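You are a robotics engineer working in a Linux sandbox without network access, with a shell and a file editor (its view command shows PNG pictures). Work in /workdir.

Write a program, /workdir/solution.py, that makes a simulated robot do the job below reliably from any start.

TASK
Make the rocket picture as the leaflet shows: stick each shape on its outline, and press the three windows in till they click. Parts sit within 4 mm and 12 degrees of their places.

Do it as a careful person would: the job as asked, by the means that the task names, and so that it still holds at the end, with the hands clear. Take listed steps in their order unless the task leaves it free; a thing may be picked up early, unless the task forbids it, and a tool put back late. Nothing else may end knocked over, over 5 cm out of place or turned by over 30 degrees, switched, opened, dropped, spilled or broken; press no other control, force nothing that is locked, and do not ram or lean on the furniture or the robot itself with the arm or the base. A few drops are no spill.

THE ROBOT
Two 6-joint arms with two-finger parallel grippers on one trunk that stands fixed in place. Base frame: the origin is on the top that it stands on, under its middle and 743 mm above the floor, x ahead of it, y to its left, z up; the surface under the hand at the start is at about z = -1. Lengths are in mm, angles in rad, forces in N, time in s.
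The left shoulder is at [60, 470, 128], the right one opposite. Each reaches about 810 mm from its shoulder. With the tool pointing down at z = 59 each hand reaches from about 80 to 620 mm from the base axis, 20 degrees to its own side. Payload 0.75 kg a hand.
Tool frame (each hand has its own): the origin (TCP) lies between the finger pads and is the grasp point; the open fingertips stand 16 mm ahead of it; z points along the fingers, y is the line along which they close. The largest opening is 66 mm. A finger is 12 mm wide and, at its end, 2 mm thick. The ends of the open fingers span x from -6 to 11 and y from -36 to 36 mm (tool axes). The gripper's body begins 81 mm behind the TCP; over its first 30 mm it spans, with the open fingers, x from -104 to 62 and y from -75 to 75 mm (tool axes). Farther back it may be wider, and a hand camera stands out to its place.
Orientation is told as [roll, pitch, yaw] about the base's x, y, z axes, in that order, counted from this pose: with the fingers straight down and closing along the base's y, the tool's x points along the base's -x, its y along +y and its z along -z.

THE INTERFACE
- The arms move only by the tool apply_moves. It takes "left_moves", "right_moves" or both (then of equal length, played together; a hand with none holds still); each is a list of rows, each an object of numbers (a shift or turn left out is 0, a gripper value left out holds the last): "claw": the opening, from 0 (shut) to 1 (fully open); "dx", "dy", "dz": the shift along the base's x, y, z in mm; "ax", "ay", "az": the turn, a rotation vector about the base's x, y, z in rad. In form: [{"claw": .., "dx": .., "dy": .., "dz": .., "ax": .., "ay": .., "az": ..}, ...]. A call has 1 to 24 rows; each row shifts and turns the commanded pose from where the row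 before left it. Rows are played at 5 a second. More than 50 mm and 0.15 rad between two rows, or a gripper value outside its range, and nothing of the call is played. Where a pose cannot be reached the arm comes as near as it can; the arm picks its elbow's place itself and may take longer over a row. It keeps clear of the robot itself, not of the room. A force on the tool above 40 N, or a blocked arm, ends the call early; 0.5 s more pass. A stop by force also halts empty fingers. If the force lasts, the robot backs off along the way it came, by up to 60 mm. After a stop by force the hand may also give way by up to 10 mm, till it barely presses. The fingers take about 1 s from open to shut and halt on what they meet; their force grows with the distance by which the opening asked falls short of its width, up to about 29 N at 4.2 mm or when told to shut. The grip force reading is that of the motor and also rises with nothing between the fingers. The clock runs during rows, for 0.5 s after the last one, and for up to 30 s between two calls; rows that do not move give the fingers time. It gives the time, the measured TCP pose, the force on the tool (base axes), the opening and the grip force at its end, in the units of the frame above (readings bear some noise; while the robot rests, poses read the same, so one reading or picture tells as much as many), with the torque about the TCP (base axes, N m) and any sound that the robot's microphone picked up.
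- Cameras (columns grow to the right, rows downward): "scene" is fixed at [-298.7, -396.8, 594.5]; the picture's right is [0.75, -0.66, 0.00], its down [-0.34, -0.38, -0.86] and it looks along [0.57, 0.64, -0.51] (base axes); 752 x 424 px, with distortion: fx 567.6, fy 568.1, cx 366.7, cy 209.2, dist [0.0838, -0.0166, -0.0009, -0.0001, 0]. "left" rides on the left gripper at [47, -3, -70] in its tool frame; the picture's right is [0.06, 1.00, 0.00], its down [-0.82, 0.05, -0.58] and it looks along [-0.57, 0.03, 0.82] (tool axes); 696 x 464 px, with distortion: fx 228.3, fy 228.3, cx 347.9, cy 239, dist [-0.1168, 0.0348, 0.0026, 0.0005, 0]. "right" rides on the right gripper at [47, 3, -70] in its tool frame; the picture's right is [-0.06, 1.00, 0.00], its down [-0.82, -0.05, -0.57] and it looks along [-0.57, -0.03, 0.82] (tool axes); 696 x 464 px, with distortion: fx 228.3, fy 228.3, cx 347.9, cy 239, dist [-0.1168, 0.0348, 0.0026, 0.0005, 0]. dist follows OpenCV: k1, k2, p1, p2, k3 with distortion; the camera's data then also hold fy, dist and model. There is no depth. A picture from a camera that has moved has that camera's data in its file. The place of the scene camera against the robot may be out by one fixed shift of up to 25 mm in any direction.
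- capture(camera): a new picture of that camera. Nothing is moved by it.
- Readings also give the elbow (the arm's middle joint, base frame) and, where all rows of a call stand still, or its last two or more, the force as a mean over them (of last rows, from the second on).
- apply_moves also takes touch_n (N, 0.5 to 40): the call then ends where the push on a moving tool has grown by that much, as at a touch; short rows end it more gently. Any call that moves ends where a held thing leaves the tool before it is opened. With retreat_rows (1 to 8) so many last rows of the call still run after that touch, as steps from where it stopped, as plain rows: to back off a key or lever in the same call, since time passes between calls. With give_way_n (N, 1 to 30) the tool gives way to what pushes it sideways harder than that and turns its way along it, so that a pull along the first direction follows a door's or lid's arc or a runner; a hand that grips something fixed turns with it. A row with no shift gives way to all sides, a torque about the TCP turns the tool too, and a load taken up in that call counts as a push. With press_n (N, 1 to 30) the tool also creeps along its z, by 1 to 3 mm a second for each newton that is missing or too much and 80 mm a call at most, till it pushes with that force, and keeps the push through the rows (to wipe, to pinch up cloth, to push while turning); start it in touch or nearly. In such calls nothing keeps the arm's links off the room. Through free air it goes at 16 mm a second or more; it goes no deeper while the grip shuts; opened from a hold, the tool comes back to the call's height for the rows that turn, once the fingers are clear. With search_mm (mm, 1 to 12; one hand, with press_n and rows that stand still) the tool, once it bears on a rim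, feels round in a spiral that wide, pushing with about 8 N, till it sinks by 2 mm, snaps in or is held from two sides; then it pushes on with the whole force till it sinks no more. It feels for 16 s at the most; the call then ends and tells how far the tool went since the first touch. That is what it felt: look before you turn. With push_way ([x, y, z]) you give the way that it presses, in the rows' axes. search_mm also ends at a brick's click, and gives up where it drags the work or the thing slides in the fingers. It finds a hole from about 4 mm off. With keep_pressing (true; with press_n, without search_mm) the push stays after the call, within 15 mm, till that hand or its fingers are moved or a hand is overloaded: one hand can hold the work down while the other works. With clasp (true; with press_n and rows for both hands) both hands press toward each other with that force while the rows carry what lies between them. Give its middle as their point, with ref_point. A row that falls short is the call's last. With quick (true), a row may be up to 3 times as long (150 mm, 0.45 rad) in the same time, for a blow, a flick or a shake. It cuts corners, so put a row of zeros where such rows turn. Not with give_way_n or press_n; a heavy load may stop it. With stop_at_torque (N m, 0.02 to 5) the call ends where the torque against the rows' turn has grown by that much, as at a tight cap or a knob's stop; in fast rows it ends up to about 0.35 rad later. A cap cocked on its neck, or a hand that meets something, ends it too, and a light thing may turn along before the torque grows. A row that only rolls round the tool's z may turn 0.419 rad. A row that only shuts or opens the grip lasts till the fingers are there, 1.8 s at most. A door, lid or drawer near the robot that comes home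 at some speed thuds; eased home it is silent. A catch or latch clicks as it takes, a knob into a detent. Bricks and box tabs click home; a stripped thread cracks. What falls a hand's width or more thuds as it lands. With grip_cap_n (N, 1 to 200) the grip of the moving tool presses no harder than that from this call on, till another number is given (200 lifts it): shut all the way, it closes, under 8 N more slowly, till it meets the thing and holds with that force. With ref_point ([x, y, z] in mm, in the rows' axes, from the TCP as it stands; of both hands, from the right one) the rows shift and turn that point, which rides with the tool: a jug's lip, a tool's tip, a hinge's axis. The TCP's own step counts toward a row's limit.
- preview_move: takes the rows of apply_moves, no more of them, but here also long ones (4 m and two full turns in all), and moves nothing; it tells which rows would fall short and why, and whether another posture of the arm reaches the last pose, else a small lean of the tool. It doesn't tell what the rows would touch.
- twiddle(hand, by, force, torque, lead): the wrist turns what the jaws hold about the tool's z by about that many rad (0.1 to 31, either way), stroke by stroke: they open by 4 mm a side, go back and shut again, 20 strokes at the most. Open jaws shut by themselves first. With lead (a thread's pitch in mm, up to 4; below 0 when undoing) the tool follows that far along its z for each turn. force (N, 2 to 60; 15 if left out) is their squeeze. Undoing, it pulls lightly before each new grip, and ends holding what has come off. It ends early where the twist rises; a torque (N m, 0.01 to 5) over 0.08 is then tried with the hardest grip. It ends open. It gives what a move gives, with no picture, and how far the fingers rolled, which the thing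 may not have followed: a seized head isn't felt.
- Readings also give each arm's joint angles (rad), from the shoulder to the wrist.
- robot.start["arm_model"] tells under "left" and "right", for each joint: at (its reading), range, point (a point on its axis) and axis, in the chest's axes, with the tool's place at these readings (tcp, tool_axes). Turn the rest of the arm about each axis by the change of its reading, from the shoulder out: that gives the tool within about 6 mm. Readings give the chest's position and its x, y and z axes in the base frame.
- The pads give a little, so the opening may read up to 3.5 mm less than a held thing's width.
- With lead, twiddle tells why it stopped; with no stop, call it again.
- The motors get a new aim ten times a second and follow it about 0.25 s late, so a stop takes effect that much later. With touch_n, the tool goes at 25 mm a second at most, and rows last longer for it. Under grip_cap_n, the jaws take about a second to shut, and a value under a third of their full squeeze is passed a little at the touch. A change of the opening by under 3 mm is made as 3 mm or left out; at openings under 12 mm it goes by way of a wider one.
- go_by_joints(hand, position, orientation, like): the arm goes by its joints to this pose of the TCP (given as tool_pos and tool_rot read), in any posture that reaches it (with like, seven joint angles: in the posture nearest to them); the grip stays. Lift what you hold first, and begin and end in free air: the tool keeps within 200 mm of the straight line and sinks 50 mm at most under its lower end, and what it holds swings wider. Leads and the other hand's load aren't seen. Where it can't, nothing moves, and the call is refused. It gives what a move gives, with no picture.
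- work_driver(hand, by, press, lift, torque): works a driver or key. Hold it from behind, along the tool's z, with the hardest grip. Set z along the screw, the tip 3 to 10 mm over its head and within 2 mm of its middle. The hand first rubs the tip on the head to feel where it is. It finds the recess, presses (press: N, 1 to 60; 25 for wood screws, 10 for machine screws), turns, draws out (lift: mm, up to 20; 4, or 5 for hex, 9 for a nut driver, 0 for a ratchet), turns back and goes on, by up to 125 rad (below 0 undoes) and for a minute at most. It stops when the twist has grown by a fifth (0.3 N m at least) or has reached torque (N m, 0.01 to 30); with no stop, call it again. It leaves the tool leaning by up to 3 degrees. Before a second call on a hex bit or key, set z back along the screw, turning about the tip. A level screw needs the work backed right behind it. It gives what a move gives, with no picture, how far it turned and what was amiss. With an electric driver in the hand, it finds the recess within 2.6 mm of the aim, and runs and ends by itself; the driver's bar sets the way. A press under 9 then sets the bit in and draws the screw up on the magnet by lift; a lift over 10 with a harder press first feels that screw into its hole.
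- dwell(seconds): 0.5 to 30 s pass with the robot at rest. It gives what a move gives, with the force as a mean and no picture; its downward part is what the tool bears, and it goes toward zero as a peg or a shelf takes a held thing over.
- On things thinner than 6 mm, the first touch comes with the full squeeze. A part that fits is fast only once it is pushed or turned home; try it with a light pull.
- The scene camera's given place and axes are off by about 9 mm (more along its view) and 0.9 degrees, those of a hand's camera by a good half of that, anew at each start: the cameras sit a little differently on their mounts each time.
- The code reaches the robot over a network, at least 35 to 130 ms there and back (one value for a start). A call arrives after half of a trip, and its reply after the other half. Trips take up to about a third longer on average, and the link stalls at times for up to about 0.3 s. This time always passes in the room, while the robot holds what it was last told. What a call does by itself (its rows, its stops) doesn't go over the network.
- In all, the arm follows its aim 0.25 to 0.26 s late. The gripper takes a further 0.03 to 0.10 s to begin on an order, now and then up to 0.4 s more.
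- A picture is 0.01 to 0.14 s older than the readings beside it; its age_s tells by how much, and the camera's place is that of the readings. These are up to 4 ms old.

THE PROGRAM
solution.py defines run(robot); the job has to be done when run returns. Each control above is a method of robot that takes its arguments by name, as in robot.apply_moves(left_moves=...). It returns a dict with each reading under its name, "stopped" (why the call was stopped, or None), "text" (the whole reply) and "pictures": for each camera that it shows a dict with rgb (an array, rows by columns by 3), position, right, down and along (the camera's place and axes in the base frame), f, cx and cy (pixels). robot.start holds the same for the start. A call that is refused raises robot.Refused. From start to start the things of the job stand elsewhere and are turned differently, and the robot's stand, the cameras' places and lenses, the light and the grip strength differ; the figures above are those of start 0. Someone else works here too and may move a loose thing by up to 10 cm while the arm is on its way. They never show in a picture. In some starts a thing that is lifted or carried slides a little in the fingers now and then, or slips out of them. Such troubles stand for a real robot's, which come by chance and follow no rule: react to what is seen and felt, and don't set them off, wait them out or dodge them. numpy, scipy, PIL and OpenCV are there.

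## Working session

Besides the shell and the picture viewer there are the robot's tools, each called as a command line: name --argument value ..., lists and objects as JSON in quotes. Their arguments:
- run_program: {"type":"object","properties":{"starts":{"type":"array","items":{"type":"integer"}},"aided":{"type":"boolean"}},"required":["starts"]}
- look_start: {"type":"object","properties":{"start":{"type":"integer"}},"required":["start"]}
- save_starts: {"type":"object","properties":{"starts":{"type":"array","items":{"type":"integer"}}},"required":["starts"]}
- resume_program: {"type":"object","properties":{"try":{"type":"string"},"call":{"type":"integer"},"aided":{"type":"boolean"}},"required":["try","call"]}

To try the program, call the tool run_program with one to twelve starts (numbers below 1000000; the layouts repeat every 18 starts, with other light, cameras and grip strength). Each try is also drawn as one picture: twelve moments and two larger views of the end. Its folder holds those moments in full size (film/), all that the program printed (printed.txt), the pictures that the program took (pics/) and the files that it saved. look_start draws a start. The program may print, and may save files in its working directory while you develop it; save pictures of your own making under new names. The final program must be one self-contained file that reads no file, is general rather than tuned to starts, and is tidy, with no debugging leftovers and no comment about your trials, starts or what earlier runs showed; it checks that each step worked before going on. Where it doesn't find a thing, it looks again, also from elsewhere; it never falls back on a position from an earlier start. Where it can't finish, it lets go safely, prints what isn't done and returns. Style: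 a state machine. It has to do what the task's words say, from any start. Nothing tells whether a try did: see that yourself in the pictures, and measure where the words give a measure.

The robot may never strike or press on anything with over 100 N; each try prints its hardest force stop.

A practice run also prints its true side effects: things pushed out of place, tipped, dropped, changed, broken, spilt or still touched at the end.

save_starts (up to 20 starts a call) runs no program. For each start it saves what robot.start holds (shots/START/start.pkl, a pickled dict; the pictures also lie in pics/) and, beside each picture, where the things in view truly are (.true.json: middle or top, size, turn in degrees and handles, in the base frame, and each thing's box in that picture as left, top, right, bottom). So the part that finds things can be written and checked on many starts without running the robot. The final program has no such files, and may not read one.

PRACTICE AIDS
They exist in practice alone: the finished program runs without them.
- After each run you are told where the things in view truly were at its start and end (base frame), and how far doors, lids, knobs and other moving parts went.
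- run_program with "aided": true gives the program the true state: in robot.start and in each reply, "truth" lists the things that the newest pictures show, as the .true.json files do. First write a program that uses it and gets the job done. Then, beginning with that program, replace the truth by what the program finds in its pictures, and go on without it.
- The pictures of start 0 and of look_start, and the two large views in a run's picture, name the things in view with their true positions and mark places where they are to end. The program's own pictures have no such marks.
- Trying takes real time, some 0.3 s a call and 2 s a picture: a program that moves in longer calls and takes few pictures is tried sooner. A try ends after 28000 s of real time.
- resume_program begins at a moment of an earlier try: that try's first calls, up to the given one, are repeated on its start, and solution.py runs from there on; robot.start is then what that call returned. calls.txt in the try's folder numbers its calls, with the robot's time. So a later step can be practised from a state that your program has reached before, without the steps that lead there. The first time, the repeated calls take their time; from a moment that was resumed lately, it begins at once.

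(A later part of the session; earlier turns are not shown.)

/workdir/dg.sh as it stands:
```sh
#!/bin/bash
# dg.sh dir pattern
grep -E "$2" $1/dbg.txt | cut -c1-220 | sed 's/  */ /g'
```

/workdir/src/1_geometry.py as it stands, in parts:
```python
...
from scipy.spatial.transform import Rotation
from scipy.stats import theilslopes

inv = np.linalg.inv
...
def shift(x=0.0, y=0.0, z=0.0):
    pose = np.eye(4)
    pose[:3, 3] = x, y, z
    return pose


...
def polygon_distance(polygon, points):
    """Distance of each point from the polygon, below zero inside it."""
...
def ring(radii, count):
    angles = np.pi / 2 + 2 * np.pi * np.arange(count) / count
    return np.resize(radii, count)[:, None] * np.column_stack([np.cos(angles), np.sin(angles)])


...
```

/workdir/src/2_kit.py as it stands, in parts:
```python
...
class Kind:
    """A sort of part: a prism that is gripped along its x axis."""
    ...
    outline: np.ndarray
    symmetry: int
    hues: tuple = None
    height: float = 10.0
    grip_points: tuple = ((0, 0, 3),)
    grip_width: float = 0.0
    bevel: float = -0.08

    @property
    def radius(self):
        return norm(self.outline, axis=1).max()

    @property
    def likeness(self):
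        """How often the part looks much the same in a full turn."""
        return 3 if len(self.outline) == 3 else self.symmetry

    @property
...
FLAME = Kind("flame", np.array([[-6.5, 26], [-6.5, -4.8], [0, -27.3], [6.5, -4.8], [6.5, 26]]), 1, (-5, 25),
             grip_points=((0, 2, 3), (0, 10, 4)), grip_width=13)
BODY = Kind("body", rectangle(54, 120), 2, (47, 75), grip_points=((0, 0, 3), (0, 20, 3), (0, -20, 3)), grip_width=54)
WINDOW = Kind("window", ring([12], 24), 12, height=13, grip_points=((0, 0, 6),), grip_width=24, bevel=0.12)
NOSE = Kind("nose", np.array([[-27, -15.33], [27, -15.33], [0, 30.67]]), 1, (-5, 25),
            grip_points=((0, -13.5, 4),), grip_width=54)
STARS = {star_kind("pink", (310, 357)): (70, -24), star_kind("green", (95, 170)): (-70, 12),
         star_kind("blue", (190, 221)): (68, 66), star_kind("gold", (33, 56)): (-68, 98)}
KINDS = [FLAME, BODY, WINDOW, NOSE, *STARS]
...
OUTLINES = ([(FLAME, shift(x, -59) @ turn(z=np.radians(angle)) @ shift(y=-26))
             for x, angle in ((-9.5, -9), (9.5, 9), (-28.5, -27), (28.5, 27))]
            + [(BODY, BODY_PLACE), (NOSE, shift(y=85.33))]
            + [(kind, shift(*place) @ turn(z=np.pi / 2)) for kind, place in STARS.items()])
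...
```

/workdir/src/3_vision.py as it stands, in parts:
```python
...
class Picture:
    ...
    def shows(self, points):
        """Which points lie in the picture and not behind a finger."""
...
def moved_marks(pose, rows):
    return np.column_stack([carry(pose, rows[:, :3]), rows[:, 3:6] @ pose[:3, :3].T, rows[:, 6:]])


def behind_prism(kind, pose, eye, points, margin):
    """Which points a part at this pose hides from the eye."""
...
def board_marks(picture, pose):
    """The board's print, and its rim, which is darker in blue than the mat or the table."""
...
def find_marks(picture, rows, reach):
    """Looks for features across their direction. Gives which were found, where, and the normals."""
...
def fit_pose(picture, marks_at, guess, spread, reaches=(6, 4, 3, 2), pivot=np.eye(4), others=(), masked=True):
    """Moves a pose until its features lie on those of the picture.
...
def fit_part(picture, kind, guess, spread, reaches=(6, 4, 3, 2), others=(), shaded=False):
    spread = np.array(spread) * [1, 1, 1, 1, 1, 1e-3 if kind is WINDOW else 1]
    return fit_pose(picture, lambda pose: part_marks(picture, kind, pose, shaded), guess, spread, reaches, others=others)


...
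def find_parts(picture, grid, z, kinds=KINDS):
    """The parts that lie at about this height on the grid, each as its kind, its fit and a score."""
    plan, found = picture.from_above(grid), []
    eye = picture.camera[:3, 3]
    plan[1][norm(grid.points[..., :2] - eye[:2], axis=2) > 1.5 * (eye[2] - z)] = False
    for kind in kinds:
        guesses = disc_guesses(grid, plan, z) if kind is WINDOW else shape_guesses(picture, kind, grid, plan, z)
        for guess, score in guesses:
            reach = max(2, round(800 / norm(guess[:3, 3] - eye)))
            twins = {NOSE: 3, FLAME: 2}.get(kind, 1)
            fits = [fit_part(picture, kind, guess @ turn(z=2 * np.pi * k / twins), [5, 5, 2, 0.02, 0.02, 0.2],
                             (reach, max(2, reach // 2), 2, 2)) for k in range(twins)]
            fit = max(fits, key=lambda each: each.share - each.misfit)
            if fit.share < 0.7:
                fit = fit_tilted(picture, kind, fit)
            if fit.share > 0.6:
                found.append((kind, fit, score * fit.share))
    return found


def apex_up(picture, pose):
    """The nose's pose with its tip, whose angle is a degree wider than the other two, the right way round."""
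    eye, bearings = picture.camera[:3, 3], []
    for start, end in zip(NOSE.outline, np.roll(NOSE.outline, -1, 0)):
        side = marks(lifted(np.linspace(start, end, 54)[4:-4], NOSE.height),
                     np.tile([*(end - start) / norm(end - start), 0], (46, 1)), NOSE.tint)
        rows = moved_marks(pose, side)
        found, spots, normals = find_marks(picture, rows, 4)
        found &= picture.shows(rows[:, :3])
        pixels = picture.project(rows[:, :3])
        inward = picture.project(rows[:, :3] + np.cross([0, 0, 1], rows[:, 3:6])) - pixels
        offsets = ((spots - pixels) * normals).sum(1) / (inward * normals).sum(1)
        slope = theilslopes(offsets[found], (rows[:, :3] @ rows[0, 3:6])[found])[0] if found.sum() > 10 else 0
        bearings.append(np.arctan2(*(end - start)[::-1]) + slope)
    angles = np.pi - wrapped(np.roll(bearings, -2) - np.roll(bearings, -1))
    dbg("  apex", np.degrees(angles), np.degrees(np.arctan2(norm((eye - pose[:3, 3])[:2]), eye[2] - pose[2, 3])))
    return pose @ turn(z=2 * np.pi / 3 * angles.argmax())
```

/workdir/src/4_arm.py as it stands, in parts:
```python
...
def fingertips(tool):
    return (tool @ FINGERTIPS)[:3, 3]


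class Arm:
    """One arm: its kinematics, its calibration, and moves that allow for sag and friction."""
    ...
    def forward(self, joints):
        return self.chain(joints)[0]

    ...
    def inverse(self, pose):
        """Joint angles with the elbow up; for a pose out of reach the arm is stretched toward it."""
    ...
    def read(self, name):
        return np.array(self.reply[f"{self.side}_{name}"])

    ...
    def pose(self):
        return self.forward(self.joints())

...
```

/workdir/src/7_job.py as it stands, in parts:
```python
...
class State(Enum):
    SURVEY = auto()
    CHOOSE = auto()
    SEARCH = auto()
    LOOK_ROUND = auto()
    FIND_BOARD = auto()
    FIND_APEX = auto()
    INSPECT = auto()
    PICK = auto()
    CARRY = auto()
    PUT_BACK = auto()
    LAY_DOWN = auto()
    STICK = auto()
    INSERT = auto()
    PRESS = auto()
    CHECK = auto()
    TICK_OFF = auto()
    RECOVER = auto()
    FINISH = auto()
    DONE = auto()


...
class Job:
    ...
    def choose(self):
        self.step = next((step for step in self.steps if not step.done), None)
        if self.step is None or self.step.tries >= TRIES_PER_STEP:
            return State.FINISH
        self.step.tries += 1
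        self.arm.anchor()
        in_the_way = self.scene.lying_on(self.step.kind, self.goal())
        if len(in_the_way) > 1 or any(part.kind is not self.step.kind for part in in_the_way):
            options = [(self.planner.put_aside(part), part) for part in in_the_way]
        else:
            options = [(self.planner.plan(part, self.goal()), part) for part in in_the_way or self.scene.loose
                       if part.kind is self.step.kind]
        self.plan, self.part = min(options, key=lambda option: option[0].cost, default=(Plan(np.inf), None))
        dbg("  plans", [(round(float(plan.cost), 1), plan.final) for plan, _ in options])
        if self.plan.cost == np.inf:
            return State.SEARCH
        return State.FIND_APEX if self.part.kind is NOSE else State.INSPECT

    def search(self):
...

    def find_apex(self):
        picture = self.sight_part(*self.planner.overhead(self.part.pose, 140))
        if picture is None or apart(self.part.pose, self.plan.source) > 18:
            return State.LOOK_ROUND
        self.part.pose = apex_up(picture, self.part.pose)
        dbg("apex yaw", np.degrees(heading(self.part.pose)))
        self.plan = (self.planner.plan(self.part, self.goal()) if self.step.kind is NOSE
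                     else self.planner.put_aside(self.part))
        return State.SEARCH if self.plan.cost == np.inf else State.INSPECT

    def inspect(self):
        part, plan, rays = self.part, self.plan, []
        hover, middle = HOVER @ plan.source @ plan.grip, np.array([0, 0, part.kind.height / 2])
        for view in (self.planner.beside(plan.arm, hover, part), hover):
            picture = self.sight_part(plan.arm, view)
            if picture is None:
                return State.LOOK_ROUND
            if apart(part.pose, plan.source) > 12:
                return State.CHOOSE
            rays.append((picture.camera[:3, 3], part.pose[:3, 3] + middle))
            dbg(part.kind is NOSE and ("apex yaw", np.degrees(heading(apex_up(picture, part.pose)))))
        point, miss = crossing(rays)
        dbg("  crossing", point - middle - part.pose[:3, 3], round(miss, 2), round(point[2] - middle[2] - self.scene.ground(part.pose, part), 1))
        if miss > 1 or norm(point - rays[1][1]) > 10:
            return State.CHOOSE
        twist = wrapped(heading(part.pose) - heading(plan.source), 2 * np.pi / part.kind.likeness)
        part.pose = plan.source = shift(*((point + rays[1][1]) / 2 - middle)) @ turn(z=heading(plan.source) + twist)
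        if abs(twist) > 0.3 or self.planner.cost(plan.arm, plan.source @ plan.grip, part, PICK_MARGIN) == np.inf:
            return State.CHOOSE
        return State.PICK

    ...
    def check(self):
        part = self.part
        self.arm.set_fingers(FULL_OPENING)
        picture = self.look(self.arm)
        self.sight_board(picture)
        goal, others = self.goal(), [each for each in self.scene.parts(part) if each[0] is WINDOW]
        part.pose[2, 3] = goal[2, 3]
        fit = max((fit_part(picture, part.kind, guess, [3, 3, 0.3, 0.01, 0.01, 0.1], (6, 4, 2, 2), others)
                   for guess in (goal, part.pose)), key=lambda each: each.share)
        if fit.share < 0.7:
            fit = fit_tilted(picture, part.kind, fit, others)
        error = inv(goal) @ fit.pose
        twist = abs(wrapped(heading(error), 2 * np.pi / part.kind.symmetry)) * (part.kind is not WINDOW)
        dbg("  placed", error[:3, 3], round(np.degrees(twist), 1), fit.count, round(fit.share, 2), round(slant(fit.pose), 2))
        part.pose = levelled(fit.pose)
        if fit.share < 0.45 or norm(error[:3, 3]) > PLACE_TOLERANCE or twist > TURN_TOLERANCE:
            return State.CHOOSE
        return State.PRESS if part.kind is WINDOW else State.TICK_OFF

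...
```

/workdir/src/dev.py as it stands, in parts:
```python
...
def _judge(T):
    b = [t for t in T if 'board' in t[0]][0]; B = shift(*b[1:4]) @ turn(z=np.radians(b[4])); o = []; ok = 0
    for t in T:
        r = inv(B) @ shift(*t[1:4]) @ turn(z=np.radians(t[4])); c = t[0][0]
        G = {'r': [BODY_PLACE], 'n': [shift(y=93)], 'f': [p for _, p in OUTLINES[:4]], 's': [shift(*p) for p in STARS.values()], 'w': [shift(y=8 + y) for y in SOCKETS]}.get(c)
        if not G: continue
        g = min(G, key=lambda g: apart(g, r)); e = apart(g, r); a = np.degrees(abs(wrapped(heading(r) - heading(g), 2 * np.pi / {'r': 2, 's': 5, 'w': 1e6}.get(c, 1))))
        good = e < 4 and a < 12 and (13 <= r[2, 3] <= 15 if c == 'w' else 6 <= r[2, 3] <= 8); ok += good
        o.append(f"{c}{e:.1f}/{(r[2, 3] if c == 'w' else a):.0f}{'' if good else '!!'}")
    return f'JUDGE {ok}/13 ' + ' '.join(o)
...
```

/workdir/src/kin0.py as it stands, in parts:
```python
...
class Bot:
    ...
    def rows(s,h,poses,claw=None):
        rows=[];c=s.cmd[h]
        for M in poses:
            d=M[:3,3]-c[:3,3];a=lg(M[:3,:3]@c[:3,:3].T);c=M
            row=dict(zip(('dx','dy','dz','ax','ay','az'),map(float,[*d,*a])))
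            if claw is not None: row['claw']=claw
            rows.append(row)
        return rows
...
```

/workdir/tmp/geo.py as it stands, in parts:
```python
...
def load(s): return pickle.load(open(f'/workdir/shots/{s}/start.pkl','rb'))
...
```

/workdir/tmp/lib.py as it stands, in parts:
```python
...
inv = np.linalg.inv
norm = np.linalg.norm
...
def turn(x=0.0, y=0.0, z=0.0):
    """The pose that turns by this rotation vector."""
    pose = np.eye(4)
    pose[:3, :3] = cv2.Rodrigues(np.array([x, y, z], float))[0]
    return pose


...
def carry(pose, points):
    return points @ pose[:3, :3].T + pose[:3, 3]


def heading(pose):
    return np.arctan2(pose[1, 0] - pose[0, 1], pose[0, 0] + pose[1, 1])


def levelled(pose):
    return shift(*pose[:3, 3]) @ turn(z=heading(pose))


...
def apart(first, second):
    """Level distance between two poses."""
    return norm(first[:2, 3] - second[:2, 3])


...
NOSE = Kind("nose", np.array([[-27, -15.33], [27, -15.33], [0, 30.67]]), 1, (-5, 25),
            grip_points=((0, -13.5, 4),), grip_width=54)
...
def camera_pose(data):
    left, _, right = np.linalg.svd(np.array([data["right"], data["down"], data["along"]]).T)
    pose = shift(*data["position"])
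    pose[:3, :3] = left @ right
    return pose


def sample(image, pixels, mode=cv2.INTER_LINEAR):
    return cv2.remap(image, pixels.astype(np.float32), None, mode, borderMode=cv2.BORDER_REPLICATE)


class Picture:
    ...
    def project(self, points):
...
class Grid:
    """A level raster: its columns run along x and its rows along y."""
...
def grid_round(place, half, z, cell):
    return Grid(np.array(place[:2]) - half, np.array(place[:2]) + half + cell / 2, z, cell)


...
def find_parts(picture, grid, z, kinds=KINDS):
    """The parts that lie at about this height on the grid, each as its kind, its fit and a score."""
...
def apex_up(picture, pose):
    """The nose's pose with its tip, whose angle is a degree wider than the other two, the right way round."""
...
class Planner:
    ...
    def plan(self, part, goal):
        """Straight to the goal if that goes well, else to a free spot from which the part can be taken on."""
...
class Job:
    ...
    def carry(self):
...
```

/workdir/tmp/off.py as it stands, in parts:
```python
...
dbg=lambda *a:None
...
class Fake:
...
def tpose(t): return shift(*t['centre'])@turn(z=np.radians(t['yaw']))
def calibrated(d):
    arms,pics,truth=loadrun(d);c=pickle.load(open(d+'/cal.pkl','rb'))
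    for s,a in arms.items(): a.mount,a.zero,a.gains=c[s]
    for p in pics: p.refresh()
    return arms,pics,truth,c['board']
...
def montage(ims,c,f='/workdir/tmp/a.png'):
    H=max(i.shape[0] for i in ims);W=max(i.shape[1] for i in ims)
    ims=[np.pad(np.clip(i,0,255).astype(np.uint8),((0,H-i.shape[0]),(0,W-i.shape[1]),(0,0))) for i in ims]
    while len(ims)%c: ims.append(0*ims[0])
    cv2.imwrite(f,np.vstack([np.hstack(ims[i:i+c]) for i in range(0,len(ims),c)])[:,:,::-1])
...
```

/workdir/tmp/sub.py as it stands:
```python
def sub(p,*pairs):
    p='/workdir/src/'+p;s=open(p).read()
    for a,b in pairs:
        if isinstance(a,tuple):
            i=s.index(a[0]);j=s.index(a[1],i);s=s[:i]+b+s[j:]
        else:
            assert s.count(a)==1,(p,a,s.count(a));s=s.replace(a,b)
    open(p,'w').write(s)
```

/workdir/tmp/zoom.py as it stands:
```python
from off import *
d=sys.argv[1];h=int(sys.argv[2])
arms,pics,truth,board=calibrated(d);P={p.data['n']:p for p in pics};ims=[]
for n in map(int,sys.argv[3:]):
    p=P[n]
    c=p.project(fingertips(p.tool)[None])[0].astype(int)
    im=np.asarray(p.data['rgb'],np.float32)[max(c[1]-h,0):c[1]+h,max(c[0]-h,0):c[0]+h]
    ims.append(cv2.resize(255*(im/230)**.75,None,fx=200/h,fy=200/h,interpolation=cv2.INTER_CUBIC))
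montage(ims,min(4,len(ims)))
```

run_program --starts '[20,21,22,23,24,25]' --aided true

```text
start 20: the program ran to its end; ended at 989 s after 494 calls; force stops 0; side effects: none; picture: runs/017_start20/film.png
truly, at the start (base frame, mm): picture board middle [347.0, 19.0, 1.0], turned -95.0 degrees; rocket body middle [361.0, 203.0, 4.0], turned -7.0 degrees; nose cone middle [349.0, -240.0, 4.0], turned 56.0 degrees; flame shape middle [499.0, 170.0, 4.0], turned 165.0 degrees; flame shape middle [362.0, 292.0, 4.0], turned -100.0 degrees; flame shape middle [167.0, 160.0, 2.0], turned 92.0 degrees; flame shape middle [71.0, -113.0, 2.0], turned -128.0 degrees; star shape middle [267.0, -156.0, 4.0], turned 134.0 degrees; star shape middle [160.0, 280.0, 2.0], turned -94.0 degrees; star shape middle [149.0, -131.0, 2.0], turned -178.0 degrees; star shape middle [472.0, 268.0, 4.0], turned -94.0 degrees; window disc middle [427.0, -159.0, 5.0], turned 94.0 degrees; window disc middle [191.0, -318.0, 4.0], turned 153.0 degrees; window disc middle [173.0, 89.0, 4.0], turned -79.0 degrees; letter tile middle [289.0, -387.0, 24.0], turned -96.0 degrees; letter tile middle [370.0, -427.0, 24.0], turned -96.0 degrees
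truly, at the end (base frame, mm): picture board middle [338.0, 24.0, 1.0], turned -95.0 degrees; rocket body middle [346.0, 22.0, 8.0], turned 86.0 degrees; nose cone middle [420.0, 9.0, 8.0], turned 145.0 degrees; flame shape middle [253.0, -11.0, 8.0], turned -67.0 degrees; flame shape middle [256.0, 44.0, 8.0], turned -104.0 degrees; flame shape middle [251.0, 18.0, 8.0], turned -85.0 degrees; flame shape middle [262.0, 69.0, 8.0], turned -122.0 degrees; star shape middle [440.0, 82.0, 8.0], turned -167.0 degrees; star shape middle [398.0, -47.0, 8.0], turned -23.0 degrees; star shape middle [356.0, 92.0, 8.0], turned -167.0 degrees; star shape middle [307.0, -46.0, 8.0], turned 50.0 degrees; window disc middle [346.0, 22.0, 15.0], turned -30.0 degrees; window disc middle [384.0, 20.0, 15.0], turned -112.0 degrees; window disc middle [308.0, 25.0, 15.0], turned -84.0 degrees; letter tile middle [370.0, -427.0, 24.0], turned -96.0 degrees; letter tile middle [283.0, -449.0, 24.0], turned -96.0 degrees
Not done: []
JUDGE 12/13 r1.3/1 n12.7/120!! f2.0/1 f1.5/0 f1.5/1 f3.3/0 s2.0/0 s2.5/0 s0.7/0 s2.6/1 w1.3/14 w0.2/14 w1.6/14

start 21: the program ran to its end; ended at 821 s after 387 calls; force stops 0; side effects: none; picture: runs/017_start21/film.png
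truly, at the start (base frame, mm): picture board middle [253.0, 139.0, 2.0], turned -78.0 degrees; rocket body middle [283.0, 344.0, 5.0], turned -54.0 degrees; nose cone middle [355.0, -114.0, 5.0], turned 36.0 degrees; flame shape middle [285.0, 435.0, 5.0], turned 83.0 degrees; flame shape middle [147.0, 352.0, 5.0], turned 149.0 degrees; flame shape middle [150.0, -30.0, 5.0], turned 26.0 degrees; flame shape middle [19.0, 141.0, 3.0], turned 123.0 degrees; star shape middle [222.0, -224.0, 3.0], turned -77.0 degrees; star shape middle [39.0, 309.0, 3.0], turned -102.0 degrees; star shape middle [186.0, -147.0, 5.0], turned -118.0 degrees; star shape middle [197.0, 421.0, 5.0], turned 63.0 degrees; window disc middle [193.0, -8.0, 6.0], turned 161.0 degrees; window disc middle [387.0, -24.0, 6.0], turned -9.0 degrees; window disc middle [283.0, -15.0, 6.0], turned -172.0 degrees; leaflet middle [519.0, 230.0, 131.0], turned -78.0 degrees; letter tile middle [324.0, -258.0, 25.0], turned -78.0 degrees
truly, at the end (base frame, mm): picture board middle [253.0, 139.0, 2.0], turned -78.0 degrees; rocket body middle [260.0, 141.0, 9.0], turned 102.0 degrees; nose cone middle [334.0, 149.0, 9.0], turned 162.0 degrees; flame shape middle [165.0, 160.0, 9.0], turned -105.0 degrees; flame shape middle [183.0, 83.0, 9.0], turned -51.0 degrees; flame shape middle [167.0, 133.0, 9.0], turned -87.0 degrees; flame shape middle [173.0, 108.0, 9.0], turned -69.0 degrees; star shape middle [332.0, 228.0, 9.0], turned 67.0 degrees; star shape middle [334.0, 88.0, 9.0], turned -77.0 degrees; star shape middle [251.0, 211.0, 9.0], turned -150.0 degrees; star shape middle [245.0, 67.0, 9.0], turned -6.0 degrees; window disc middle [260.0, 141.0, 16.0], turned -157.0 degrees; window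 disc middle [297.0, 149.0, 16.0], turned 2.0 degrees; window disc middle [223.0, 133.0, 16.0], turned 169.0 degrees; letter tile middle [349.0, -380.0, 25.0], turned -78.0 degrees; letter tile middle [266.0, -397.0, 25.0], turned -78.0 degrees
Not done: []
JUDGE 12/13 r0.9/0 n13.7/120!! f1.5/0 f2.1/0 f1.7/0 f0.1/0 s3.4/1 s2.9/1 s1.3/0 s1.7/0 w0.9/14 w1.1/14 w0.7/14

start 22: the program ran to its end; ended at 869 s after 403 calls; force stops 0; side effects: none; picture: runs/017_start22/film.png
truly, at the start (base frame, mm): picture board middle [279.0, 55.0, -1.0], turned -83.0 degrees; rocket body middle [331.0, 262.0, 2.0], turned 10.0 degrees; nose cone middle [376.0, -240.0, 2.0], turned 6.0 degrees; flame shape middle [86.0, 296.0, 2.0], turned 121.0 degrees; flame shape middle [206.0, 384.0, 1.0], turned 68.0 degrees; flame shape middle [40.0, 82.0, 1.0], turned -154.0 degrees; flame shape middle [420.0, -137.0, 2.0], turned -3.0 degrees; star shape middle [366.0, -134.0, 2.0], turned -77.0 degrees; star shape middle [325.0, 380.0, 2.0], turned 176.0 degrees; star shape middle [262.0, -202.0, 2.0], turned 97.0 degrees; star shape middle [236.0, 265.0, 2.0], turned -46.0 degrees; window disc middle [392.0, -84.0, 4.0], turned -173.0 degrees; window disc middle [186.0, -99.0, 4.0], turned 39.0 degrees; window disc middle [295.0, -85.0, 4.0], turned -100.0 degrees; leaflet middle [548.0, 88.0, 129.0], turned -83.0 degrees; letter tile middle [319.0, -347.0, 23.0], turned -83.0 degrees
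truly, at the end (base frame, mm): picture board middle [272.0, 53.0, -1.0], turned -84.0 degrees; rocket body middle [280.0, 53.0, 6.0], turned 96.0 degrees; nose cone middle [357.0, 54.0, 6.0], turned 156.0 degrees; flame shape middle [190.0, 30.0, 6.0], turned -75.0 degrees; flame shape middle [188.0, 58.0, 6.0], turned -93.0 degrees; flame shape middle [195.0, 4.0, 6.0], turned -57.0 degrees; flame shape middle [187.0, 84.0, 6.0], turned -111.0 degrees; star shape middle [361.0, 132.0, 6.0], turned -12.0 degrees; star shape middle [345.0, -10.0, 6.0], turned 132.0 degrees; star shape middle [275.0, 125.0, 6.0], turned 60.0 degrees; star shape middle [257.0, -19.0, 6.0], turned -84.0 degrees; window disc middle [318.0, 57.0, 14.0], turned -167.0 degrees; window disc middle [280.0, 53.0, 14.0], turned -75.0 degrees; window disc middle [242.0, 49.0, 14.0], turned -95.0 degrees; letter tile middle [327.0, -408.0, 23.0], turned -83.0 degrees; letter tile middle [334.0, -470.0, 23.0], turned -83.0 degrees
Not done: []
JUDGE 12/13 r0.8/0 n11.5/120!! f1.0/0 f1.7/0 f0.6/0 f1.1/0 s1.8/0 s2.3/0 s2.0/0 s1.6/0 w0.8/15 w0.8/15 w0.9/15

start 23: the program ran to its end; ended at 752 s after 365 calls; force stops 0; side effects: none; picture: runs/017_start23/film.png
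truly, at the start (base frame, mm): picture board middle [313.0, 52.0, -5.0], turned -83.0 degrees; rocket body middle [250.0, 334.0, -2.0], turned 2.0 degrees; nose cone middle [126.0, -156.0, -3.0], turned -173.0 degrees; flame shape middle [225.0, 190.0, -2.0], turned -15.0 degrees; flame shape middle [88.0, 35.0, -3.0], turned 124.0 degrees; flame shape middle [130.0, -277.0, -3.0], turned 121.0 degrees; flame shape middle [302.0, -97.0, -2.0], turned 56.0 degrees; star shape middle [367.0, -211.0, -2.0], turned 23.0 degrees; star shape middle [371.0, 224.0, -2.0], turned -28.0 degrees; star shape middle [278.0, -289.0, -2.0], turned -75.0 degrees; star shape middle [371.0, 348.0, -2.0], turned 65.0 degrees; window disc middle [354.0, -148.0, 0.0], turned 6.0 degrees; window disc middle [444.0, -142.0, 0.0], turned -93.0 degrees; window disc middle [272.0, -219.0, 0.0], turned 133.0 degrees; leaflet middle [580.0, 97.0, 124.0], turned -81.0 degrees; letter tile middle [353.0, -357.0, 19.0], turned -82.0 degrees
truly, at the end (base frame, mm): picture board middle [310.0, 51.0, -5.0], turned -83.0 degrees; rocket body middle [317.0, 51.0, 2.0], turned 97.0 degrees; nose cone middle [404.0, 61.0, 2.0], turned -83.0 degrees; flame shape middle [223.0, 80.0, 2.0], turned -111.0 degrees; flame shape middle [234.0, 3.0, 2.0], turned -56.0 degrees; flame shape middle [225.0, 55.0, 2.0], turned -92.0 degrees; flame shape middle [226.0, 25.0, 2.0], turned -75.0 degrees; star shape middle [397.0, 128.0, 2.0], turned 133.0 degrees; star shape middle [386.0, -7.0, 2.0], turned -83.0 degrees; star shape middle [314.0, 121.0, 2.0], turned -10.0 degrees; star shape middle [294.0, -21.0, 2.0], turned 61.0 degrees; window disc middle [317.0, 51.0, 10.0], turned 11.0 degrees; window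 disc middle [355.0, 56.0, 10.0], turned -86.0 degrees; window disc middle [279.0, 47.0, 10.0], turned -164.0 degrees; letter tile middle [361.0, -418.0, 19.0], turned -82.0 degrees; letter tile middle [277.0, -429.0, 19.0], turned -82.0 degrees
Not done: []
JUDGE 13/13 r1.4/0 n2.2/0 f1.1/1 f2.1/0 f1.1/0 f2.7/1 s3.1/0 s2.6/0 s1.1/1 s0.8/0 w1.4/15 w0.9/15 w1.3/15

start 24: the program ran to its end; ended at 825 s after 388 calls; force stops 0; side effects: none; picture: runs/017_start24/film.png
truly, at the start (base frame, mm): picture board middle [346.0, 97.0, -2.0], turned -97.0 degrees; rocket body middle [436.0, 366.0, 1.0], turned 34.0 degrees; nose cone middle [257.0, -225.0, 0.0], turned -44.0 degrees; flame shape middle [126.0, 152.0, -1.0], turned 139.0 degrees; flame shape middle [69.0, 185.0, -1.0], turned -157.0 degrees; flame shape middle [388.0, -62.0, 1.0], turned -177.0 degrees; flame shape middle [375.0, -248.0, -1.0], turned 110.0 degrees; star shape middle [118.0, -78.0, -1.0], turned -135.0 degrees; star shape middle [279.0, 358.0, 1.0], turned 99.0 degrees; star shape middle [128.0, 51.0, -1.0], turned -44.0 degrees; star shape middle [82.0, 265.0, -1.0], turned -147.0 degrees; window disc middle [333.0, 212.0, 2.0], turned 74.0 degrees; window disc middle [361.0, 262.0, 2.0], turned 57.0 degrees; window disc middle [338.0, -115.0, 2.0], turned 126.0 degrees; letter tile middle [287.0, -302.0, 21.0], turned -97.0 degrees; letter tile middle [203.0, -291.0, 21.0], turned -97.0 degrees
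truly, at the end (base frame, mm): picture board middle [347.0, 96.0, -2.0], turned -98.0 degrees; rocket body middle [353.0, 95.0, 5.0], turned 82.0 degrees; nose cone middle [427.0, 92.0, 5.0], turned 22.0 degrees; flame shape middle [259.0, 94.0, 5.0], turned -89.0 degrees; flame shape middle [265.0, 121.0, 5.0], turned -106.0 degrees; flame shape middle [269.0, 147.0, 5.0], turned -124.0 degrees; flame shape middle [259.0, 68.0, 5.0], turned -70.0 degrees; star shape middle [453.0, 149.0, 5.0], turned -170.0 degrees; star shape middle [404.0, 22.0, 5.0], turned -26.0 degrees; star shape middle [369.0, 164.0, 5.0], turned -98.0 degrees; star shape middle [316.0, 31.0, 5.0], turned -97.0 degrees; window disc middle [353.0, 95.0, 12.0], turned 66.0 degrees; window disc middle [316.0, 100.0, 12.0], turned 21.0 degrees; window disc middle [391.0, 90.0, 12.0], turned -173.0 degrees; letter tile middle [360.0, -404.0, 21.0], turned -97.0 degrees; letter tile middle [272.0, -425.0, 21.0], turned -97.0 degrees
Not done: []
JUDGE 12/13 r1.9/0 n15.0/120!! f2.3/0 f0.2/1 f2.3/1 f1.1/1 s0.9/0 s2.8/0 s0.5/0 s2.7/1 w1.9/14 w1.3/14 w1.6/14

start 25: the program ran to its end; ended at 434 s after 233 calls; force stops 0; side effects: none; picture: runs/017_start25/film.png
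truly, at the start (base frame, mm): picture board middle [329.0, 65.0, -5.0], turned -83.0 degrees; rocket body middle [318.0, 277.0, -2.0], turned -74.0 degrees; nose cone middle [167.0, -144.0, -3.0], turned -26.0 degrees; flame shape middle [422.0, 304.0, -2.0], turned -169.0 degrees; flame shape middle [206.0, 205.0, -2.0], turned 141.0 degrees; flame shape middle [311.0, -170.0, -2.0], turned 102.0 degrees; flame shape middle [255.0, -106.0, -2.0], turned -144.0 degrees; star shape middle [387.0, -150.0, -2.0], turned 58.0 degrees; star shape middle [360.0, 366.0, -2.0], turned 60.0 degrees; star shape middle [418.0, -258.0, -3.0], turned -114.0 degrees; star shape middle [212.0, 344.0, -2.0], turned -76.0 degrees; window disc middle [142.0, 119.0, -2.0], turned 126.0 degrees; window disc middle [360.0, -88.0, 0.0], turned 25.0 degrees; window disc middle [77.0, 21.0, -2.0], turned -4.0 degrees; leaflet middle [605.0, 99.0, 124.0], turned -82.0 degrees; letter tile middle [286.0, -347.0, 19.0], turned -83.0 degrees
truly, at the end (base frame, mm): picture board middle [328.0, 65.0, -5.0], turned -83.0 degrees; rocket body middle [337.0, 66.0, 2.0], turned -83.0 degrees; nose cone middle [167.0, -144.0, -3.0], turned -26.0 degrees; flame shape middle [252.0, 14.0, 2.0], turned -55.0 degrees; flame shape middle [243.0, 67.0, 2.0], turned -91.0 degrees; flame shape middle [246.0, 42.0, 2.0], turned -74.0 degrees; flame shape middle [241.0, 95.0, 2.0], turned -109.0 degrees; star shape middle [387.0, -150.0, -2.0], turned 58.0 degrees; star shape middle [360.0, 366.0, -2.0], turned 60.0 degrees; star shape middle [418.0, -258.0, -3.0], turned -114.0 degrees; star shape middle [212.0, 344.0, -2.0], turned -76.0 degrees; window disc middle [142.0, 119.0, -2.0], turned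 126.0 degrees; window disc middle [360.0, -88.0, 0.0], turned 25.0 degrees; window disc middle [77.0, 21.0, -2.0], turned -4.0 degrees; letter tile middle [293.0, -409.0, 19.0], turned -83.0 degrees; letter tile middle [301.0, -470.0, 19.0], turned -83.0 degrees
Not done: ['window', 'window', 'window', 'nose', 'pink star', 'green star', 'blue star', 'gold star']
JUDGE 5/13 r1.1/0 n335.7/57!! f1.2/1 f1.3/1 f0.9/0 f0.5/1 s156.3/3!! s228.8/1!! s264.0/31!! s239.9/7!! w166.5/3!! w155.8/5!! w224.9/3!!
```

```bash
cd /workdir/tmp && cat > q13.py <<'E'
from off import *
import off
A=[];off.dbg=lambda *a:A.append(np.r_[a[1],a[2]]);ims=[]
for d in sys.argv[1:]:
    log=pickle.load(open(d+'/log.pkl','rb'))
    arms,pics,truth,board=calibrated(d)
    for p in pics:
        T=[t for t in log[p.data['n']]['r']['truth'] if t['name'][0]=='n' and t['centre'][2]<12]
        if not T or p.camera[2,3]>170 or apart(tpose(T[0]),p.camera)>45: continue
        z=board[2,3]-4
        for k,f,s in find_parts(p,grid_round(T[0]['centre'],60,z+13,1.5),z,[NOSE]):
            q=levelled(f.pose);q=q@turn(z=2*np.pi/3*round((np.radians(T[0]['yaw'])-heading(q))*1.5/np.pi))
            if s>.8:
                apex_up(p,q);g=Grid((-35,-25),(35,40),10,.2);ims.append(sample(np.asarray(p.data['rgb']),p.project(carry(q,g.points)),cv2.INTER_CUBIC)[::-1])
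A=np.array(A);print(len(A),A.mean(0),A.std(0));montage(ims[::2][:4],4)
E
timeout 500 python3 q13.py ../runs/01[67]_*; cd ..; ./dg.sh runs/017_start25 '.' | awk '/INSPECT window$/{f=1} f' | grep -v travel| head -24; for s in 20 21 22 23 24; do ./dg.sh runs/017_start$s 'landed|placed' | tail -8 | sed 's/^[^ ]* //'| tr '\n' ' ' | sed 's/landed/\nL/g; s/placed/P/g'; done
```

```text
20 [59.88 60.05 60.07  6.09] [0.35 0.33 0.2  5.  ]
[147] INSPECT window
[150] seen window [ 0.95 0.03 -1.82 0.03 -0.04 0. ] 0.56
[150] False
[152] LOOK_ROUND window
[154] seen window [-0.59 -0.3 -1.01 -0.02 0.04 -0. ] 0.88
[154] CHOOSE window
[155] plans [(2.4, True), (11.2, True), (0.0, True)]
[155] INSPECT window
[157] seen window [ 0.22 0.07 -1.86 -0.12 -0.11 0. ] 0.61
[157] False
[159] LOOK_ROUND window
[161] seen window [-0.16 -0.46 -0.71 -0.01 0.02 -0. ] 0.84
[161] CHOOSE window
[162] plans [(2.4, True), (11.2, True), (0.0, True)]
[162] INSPECT window
[164] seen window [ 0.06 1.02 -1.66 -0.01 0.03 0. ] 0.64
[164] False
[166] LOOK_ROUND window
[168] seen window [-0.03 -1.2 -0.29 0.01 0.01 -0. ] 0.54
[168] CHOOSE window
[169] plans [(2.4, True), (11.2, True), (0.0, True)]
[169] INSPECT window
[171] seen window [ 0.05 0.7 -1.09 -0.13 -0.23 -0. ] 0.62
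[171] False

L [-0.13 -0.01 -0.58] P [ 0.33 -2.51 -0.01] 0.8 64 1.0 0.0 
L [ 0.3 0.21 -1.34] P [-0.57 0.38 0. ] 0.3 59 0.94 0.0 
L [-0.13 0.38 -0.88] P [-1.06 1.06 -0.01] 0.0 59 0.94 0.0 
L [-0.71 0.81 -1.1 ] P [-1.3 -0.59 0. ] 0.0 66 0.97 0.0 
L [ 0.34 -0.37 -0.01] P [-0.2 -0.91 -0. ] 0.6 39 0.78 0.0 
L [-0.07 0.21 -2.69] P [ 1.31 2.17 -0.06] 0.1 62 0.91 0.0 
L [-0.05 0.33 -1.08] P [-0.13 0.9 -0.01] 0.3 47 0.94 0.0 
L [ 0.4 0.56 -0.69] P [ 0.37 -0.31 0.01] 0.5 58 0.91 0.0 
L [-0.14 -0.28 0.85] P [-0.36 -0.59 0.04] 0.5 51 0.81 0.0 
L [ 0.86 0.81 -0.21] P [-1.32 0.45 0. ] 0.1 61 0.86 0.0 
L [ 0.26 -0.48 0.14] P [ 1.49 -1.84 0. ] 0.2 49 0.8 0.0 
L [-0.02 -0.95 -1.09] P [-2.33 -0.65 -0.02] 0.4 59 0.88 0.0 
L [ 0.68 -0.51 0.21] P [ 0.28 -0.24 0.02] 0.5 54 0.83 0.0 
L [-0.11 -0.31 -1.52] P [-1.5 -2.21 -0.02] 1.2 59 0.87 0.0 
L [ 0.55 -0.01 -0.47] P [ 0.33 0.76 -0.03] 0.0 68 0.99 0.0 
L [-0.87 0.06 -0.01] P [-1.65 -0.79 -0.02] 0.0 66 0.99 0.0 
L [ 0.62 0.39 -0.97] P [-0.42 0.95 0. ] 0.0 56 0.92 0.0 
L [-0.09 0.26 -0.68] P [-0.34 0.05 0.01] 0.2 59 1.0 0.0 
L [ 0.36 0.6 -0.6 ] P [-0.47 0.93 -0. ] 0.1 54 0.87 0.0 
L [ 0.34 -0.48 -0.73] P [0.22 0.14 0.02] 0.2 61 0.95 0.0 
```

View /workdir/tmp/a.png

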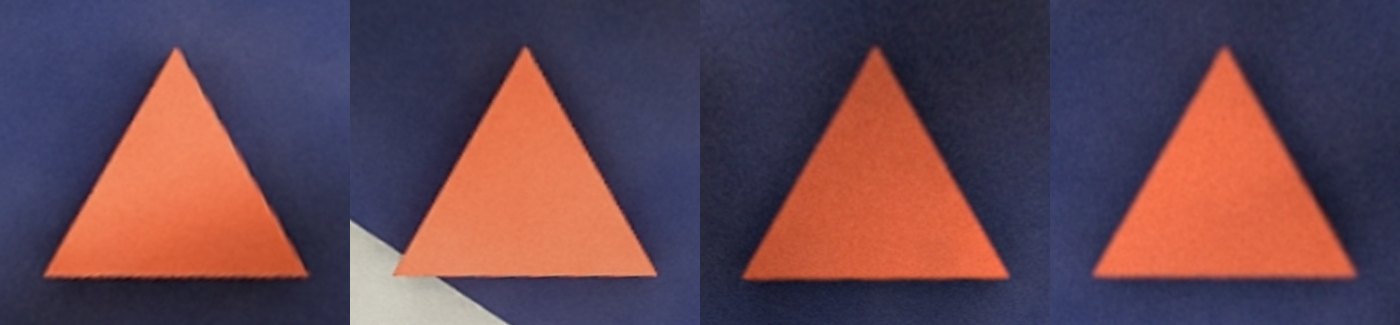

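```bash
cd /workdir/tmp && cat > q14.py <<'E'
from off import *
import re
for d in sys.argv[1:]:
    log=pickle.load(open(d+'/log.pkl','rb'));c=pickle.load(open(d+'/cal.pkl','rb'));rb=Fake(log[0]['r']);arms={s:Arm(rb,s) for s in('left','right')}
    for s,a in arms.items(): a.mount,a.zero,a.gains=c[s]
    v={}
    for l in open(d+'/dbg.txt'):
        m=re.match(r'\[(\d+)\]\s+(\w+) \[(.*?)\]',l);m2=re.match(r'\[\d+\] CHECK (.*)',l)
        if m2:name=m2[1]
        if not m or m[2] not in('held','landed','board','placed'):continue
        v[m[2]]=np.array(m[3].split(),float)
        if m[2]=='placed':
            e=log[int(m[1])];a=arms[e['kw']['camera']];t=a.forward(a.inverse(camera_pose(e['r']['pictures'][a.side])@inv(a.drawn_mount))+a.zero)
            ray=(t@a.mount)[:3,3]-fingertips(t);u=t[:2,0]/norm(t[:2,0]);w=np.array([-u[1],u[0]]);Rb=c['board'][:2,:2]
            ang=np.pi/2*('star' in name);P=Rb@turn(z=ang)[:2,:2]@v['placed'][:2];E=P-v['landed'][:2];B=Rb@v['board'][:2]
            if norm(E)>1.2: print(d[-2:],a.side[0],name[:5],'tan %.1f'%(ray[:2]@u/ray[2]),'Lz %.1f'%v['landed'][2],'P %.1f'%norm(P),'P-L',np.r_[E@u,E@w].round(1),'board',np.r_[B@u,B@w].round(1),'held',v['held'][:5].round(1))
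E
timeout 500 python3 q14.py ../runs/017_*; python3 zoom.py ../runs/017_start25 110 150 152 154 168
```

```text
20 l flame tan 0.5 Lz -1.8 P 2.2 P-L [ 1.4 -0.3] board [-0.2  0.5] held [-0.  -0.   0.   0.2 -0.2]
20 r flame tan 0.2 Lz -1.8 P 1.4 P-L [-0.7 -1.1] board [ 0.5 -0.8] held [ 0.2 -0.4  0.   0.   0.1]
20 r nose tan 0.3 Lz -0.8 P 3.6 P-L [3.6 1.6] board [-3.7 -1.2] held [ 0.2  0.4 -0.6  0.1 -0.1]
20 l nose tan 0.8 Lz -1.2 P 1.9 P-L [-0.3  2.1] board [ 1.1 -1.5] held [-0.6  0.7 -0.5  0.2 -0.1]
20 l pink  tan 0.5 Lz -0.6 P 2.5 P-L [1.7 1.9] board [-1. -2.] held [ 0.2  0.4 -0.  -0.1  0. ]
20 l gold  tan 1.2 Lz -1.1 P 1.4 P-L [0.2 1.4] board [ 0.3 -0.5] held [ 0.6 -0.3 -0.9  0.   0.1]
21 l windo tan 0.7 Lz -0.8 P 0.3 P-L [-1.5  0.8] board [ 1.2 -0.5] held [ 0.1  0.1 -0.5 -0.1  0. ]
21 l nose tan 1.6 Lz -0.9 P 1.4 P-L [1.4 1.4] board [ 1.4 -1.4] held [-1.1 -0.4 -1.3  0.  -0.1]
21 l green tan 1.1 Lz -2.7 P 2.5 P-L [2.4 0.1] board [ 0.1 -1.6] held [ 0.2  1.1 -0.9 -0.1 -0.1]
22 l flame tan 0.3 Lz -0.5 P 1.0 P-L [1.3 0.1] board [-0.1 -0.2] held [-0.1  0.6 -0.5 -0.1  0.1]
22 r flame tan 0.6 Lz 0.2 P 2.7 P-L [-1.7 -0.3] board [0.4 0.1] held [-0.2 -1.6 -0.  -0.2 -0.2]
22 l flame tan 0.1 Lz 0.4 P 0.3 P-L [0.5 1.3] board [0.2 0.3] held [ 0.1 -0.6 -0.   0.   0. ]
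22 r windo tan 0.8 Lz -0.4 P 0.2 P-L [-0.6 -1.1] board [2.  0.5] held [ 0.2  1.5  0.  -0.1  0. ]
22 l nose tan 0.7 Lz -1.4 P 2.4 P-L [-2.8  0.3] board [ 4.2 -0.8] held [-0.   1.9 -0.4  0.2 -0.1]
22 r green tan 1.2 Lz -0.2 P 1.4 P-L [ 1.5 -1.7] board [-0.8  0.3] held [ 0.2 -0.6  1.  -0.4  0. ]
22 l blue  tan 0.5 Lz 0.1 P 2.4 P-L [-0.3 -1.8] board [1.  2.2] held [ 0.3  0.2 -0.   0.   0. ]
22 l gold  tan 1.8 Lz -1.1 P 2.4 P-L [2.2 0.3] board [-0.4  1.1] held [ 0.8 -2.4 -1.3  0.3  0.1]
23 l flame tan 0.5 Lz 1.2 P 1.2 P-L [-1.3 -0.8] board [-0.5  0.5] held [-0.4  1.2  0.  -0.   0.2]
23 r green tan 1.2 Lz -1.5 P 2.7 P-L [ 2.3 -0.1] board [-0.3  0.6] held [ 0.2 -1.4 -0.9  0.1 -0.2]
23 r gold  tan 1.8 Lz -0.0 P 1.8 P-L [ 1.2 -0.2] board [-0.5 -0.1] held [ 0.4 -0.5 -0.   0.2 -0.1]
24 l flame tan 0.5 Lz -2.2 P 1.3 P-L [ 1.2 -0.5] board [ 0.1 -1. ] held [0.1 0.8 0.  0.1 0. ]
24 l flame tan 1.1 Lz -0.9 P 1.5 P-L [1.2 0.6] board [-0.1 -0.3] held [ 0.1  1.9  1.   0.1 -0. ]
24 r flame tan 0.5 Lz -1.2 P 1.7 P-L [-0.2  1.5] board [0.2 0.1] held [-0.   0.4  0.  -0.1  0. ]
24 r windo tan 1.1 Lz -0.6 P 0.4 P-L [-1.  -1.3] board [1.4 1.4] held [ 0.2  0.9 -0.  -0.2 -0. ]
```

View /workdir/tmp/a.png

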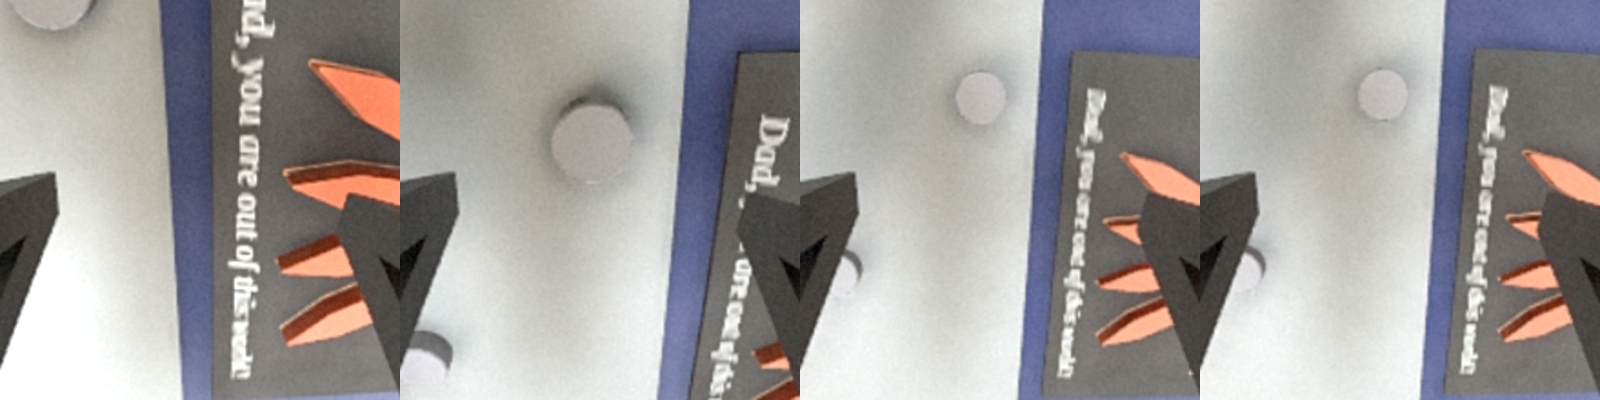

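```bash
cd /workdir/tmp && python3 - <<'E'
from sub import sub
sub('2_kit.py',(('NOSE = Kind','STARS ='),'''NOSE = Kind("nose", ring([31], 3), 3, (-5, 25), grip_points=((0, -13.5, 4),), grip_width=53.7)
'''),('85.33','85.5'),(('    @property\n    def likeness','    @property\n    def twins'),''))
s=open('../src/3_vision.py').read();s=s[:s.index('def apex_up')];open('../src/3_vision.py','w').write(s)
sub('3_vision.py',('kind.likeness','kind.symmetry'),
(('            twins = {NOSE','            fit = max(fits'),'''            fits = [fit_part(picture, kind, guess @ turn(z=angle), [5, 5, 2, 0.02, 0.02, 0.2],
                             (reach, max(2, reach // 2), 2, 2)) for angle in (0, np.pi)[:1 + (kind is FLAME)]]
'''))
sub('1_geometry.py',('from scipy.stats import theilslopes\n',''))
sub('7_job.py',('    FIND_APEX = auto()\n',''),
('''        if self.plan.cost == np.inf:
            return State.SEARCH
        return State.FIND_APEX if self.part.kind is NOSE else State.INSPECT
''','''        return State.SEARCH if self.plan.cost == np.inf else State.INSPECT
'''),(('    def find_apex','    def inspect'),''),(('            dbg(part.kind is NOSE','        point, miss'),''),('kind.likeness','kind.symmetry'))
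sub('dev.py',("c = t[0][0]\n","c = t[0][0]; r = r @ shift(y={'s': -1.81, 'n': -7.75}.get(c, 0))\n"),('shift(y=93)','shift(y=85.5)'),("{'r': 2,","{'r': 2, 'n': 3,"))
E
cat > q15.py <<'E'
from off import *
R={};Z={}
for d in sys.argv[1:]:
    log=pickle.load(open(d+'/log.pkl','rb'))
    arms,pics,truth,board=calibrated(d)
    for p in pics:
        n=p.data['n'];T=log[n]['r']['truth'];B=[t for t in T if t['name']=='picture board']
        if not B or apart(p.camera,board)>170 or p.camera[2,3]>330: continue
        Bp=tpose(B[0])@shift(z=2);on=[]
        for t in T:
            r=inv(Bp)@tpose(t);k={'flam':FLAME,'rock':BODY,'nose':NOSE,'star':KINDS[4]}.get(t['name'][:4])
            if k and abs(r[0,3])<100 and abs(r[1,3])<135 and r[2,3]<7:
                r=r@shift(y={'s':-1.81,'n':-7.75}.get(t['name'][0],0));k,_=min(OUTLINES,key=lambda o:apart(o[1],r));on.append((k,shift(*r[:2,3])@turn(z=heading(r)+np.pi/2*(k in STARS))))
        f=fit_pose(p,lambda q:board_marks(p,q),board,[6,6,3,.004,.004,.02],(18,12,8,4,2,2),shift(*carry(inv(board),p.tool[:3,3])[:2]))
        f=fit_pose(p,lambda q:board_marks(p,q),f.pose,[6,6,3,.004,.004,.02],(3,2,2),shift(*carry(inv(board),p.tool[:3,3])[:2]),others=[(k,f.pose@q) for k,q in on])
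        if f.count<70 or f.share<.8: continue
        L=board_marks(p,f.pose);rows=moved_marks(f.pose,L);ok,sp,nm=find_marks(p,rows,3);ok&=p.shows(rows[:,:3]);px=p.project(rows[:,:3])
        for k,q in on: ok&=~behind_prism(k,f.pose@q,p.camera[:3,3],rows[:,:3],2.5)
        out=p.project(rows[:,:3]-np.cross([0,0,1],rows[:,3:6]))-px;o=((sp-px)*nm).sum(1)/(out*nm).sum(1)
        for l,v,s in zip(L[ok],o[ok],abs((out*nm).sum(1))[ok]):
            if s<1 or abs(v)>1: continue
            i=min(range(10),key=lambda i:abs(polygon_distance(OUTLINES[i][0].outline,carry(inv(OUTLINES[i][1]),l[None,:3]))[0])) if l[9] else 10+(l[2]<-1)
            R.setdefault(i,[]).append((l[4],-l[3],1,v))
        for k,q in on:
            if p.opening>60 and apart(f.pose@q,p.tool)<35 and p.tool[2,3]<80:
                h=fit_part(p,k,f.pose@q,[3,3,10,.005,.005,.1],(6,4,3,2,2));Z.setdefault(k.name[-4:],[]).append((inv(f.pose)@h.pose)[2,3])
for i,v in sorted(R.items()):
    v=np.array(v);print(i,len(v),np.linalg.lstsq(v[:,:3],v[:,3],rcond=None)[0])
for k,v in Z.items():print(k,len(v),np.median(v).round(2),np.std(v).round(2))
E
timeout 560 python3 q15.py ../runs/017_start2[0-3] ../runs/016_start19
```

```text
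0 934 [-0.03 -0.02  0.05]
1 1467 [-0.   -0.01  0.04]
2 1524 [-0.09 -0.04  0.05]
3 2311 [ 0.04 -0.01  0.04]
4 3479 [ 0.04 -0.06  0.01]
5 1279 [-0.   0.1  0.2]
6 2152 [ 0.1  -0.01  0.13]
7 2031 [-0.12 -0.02  0.13]
8 2004 [0.12 0.08 0.16]
9 1684 [-0.12  0.1   0.15]
10 7091 [-0.04 -0.05 -0.07]
11 1012 [0.03 0.06 0.13]
lame 35 0.72 1.74
body 10 0.26 1.08
nose 8 0.0 0.52
star 11 0.33 1.12/workdir/tmp/q15.py:19: RuntimeWarning: divide by zero encountered in divide
  out=p.project(rows[:,:3]-np.cross([0,0,1],rows[:,3:6]))-px;o=((sp-px)*nm).sum(1)/(out*nm).sum(1)
/workdir/tmp/q15.py:19: RuntimeWarning: invalid value encountered in divide
  out=p.project(rows[:,:3]-np.cross([0,0,1],rows[:,3:6]))-px;o=((sp-px)*nm).sum(1)/(out*nm).sum(1)
```

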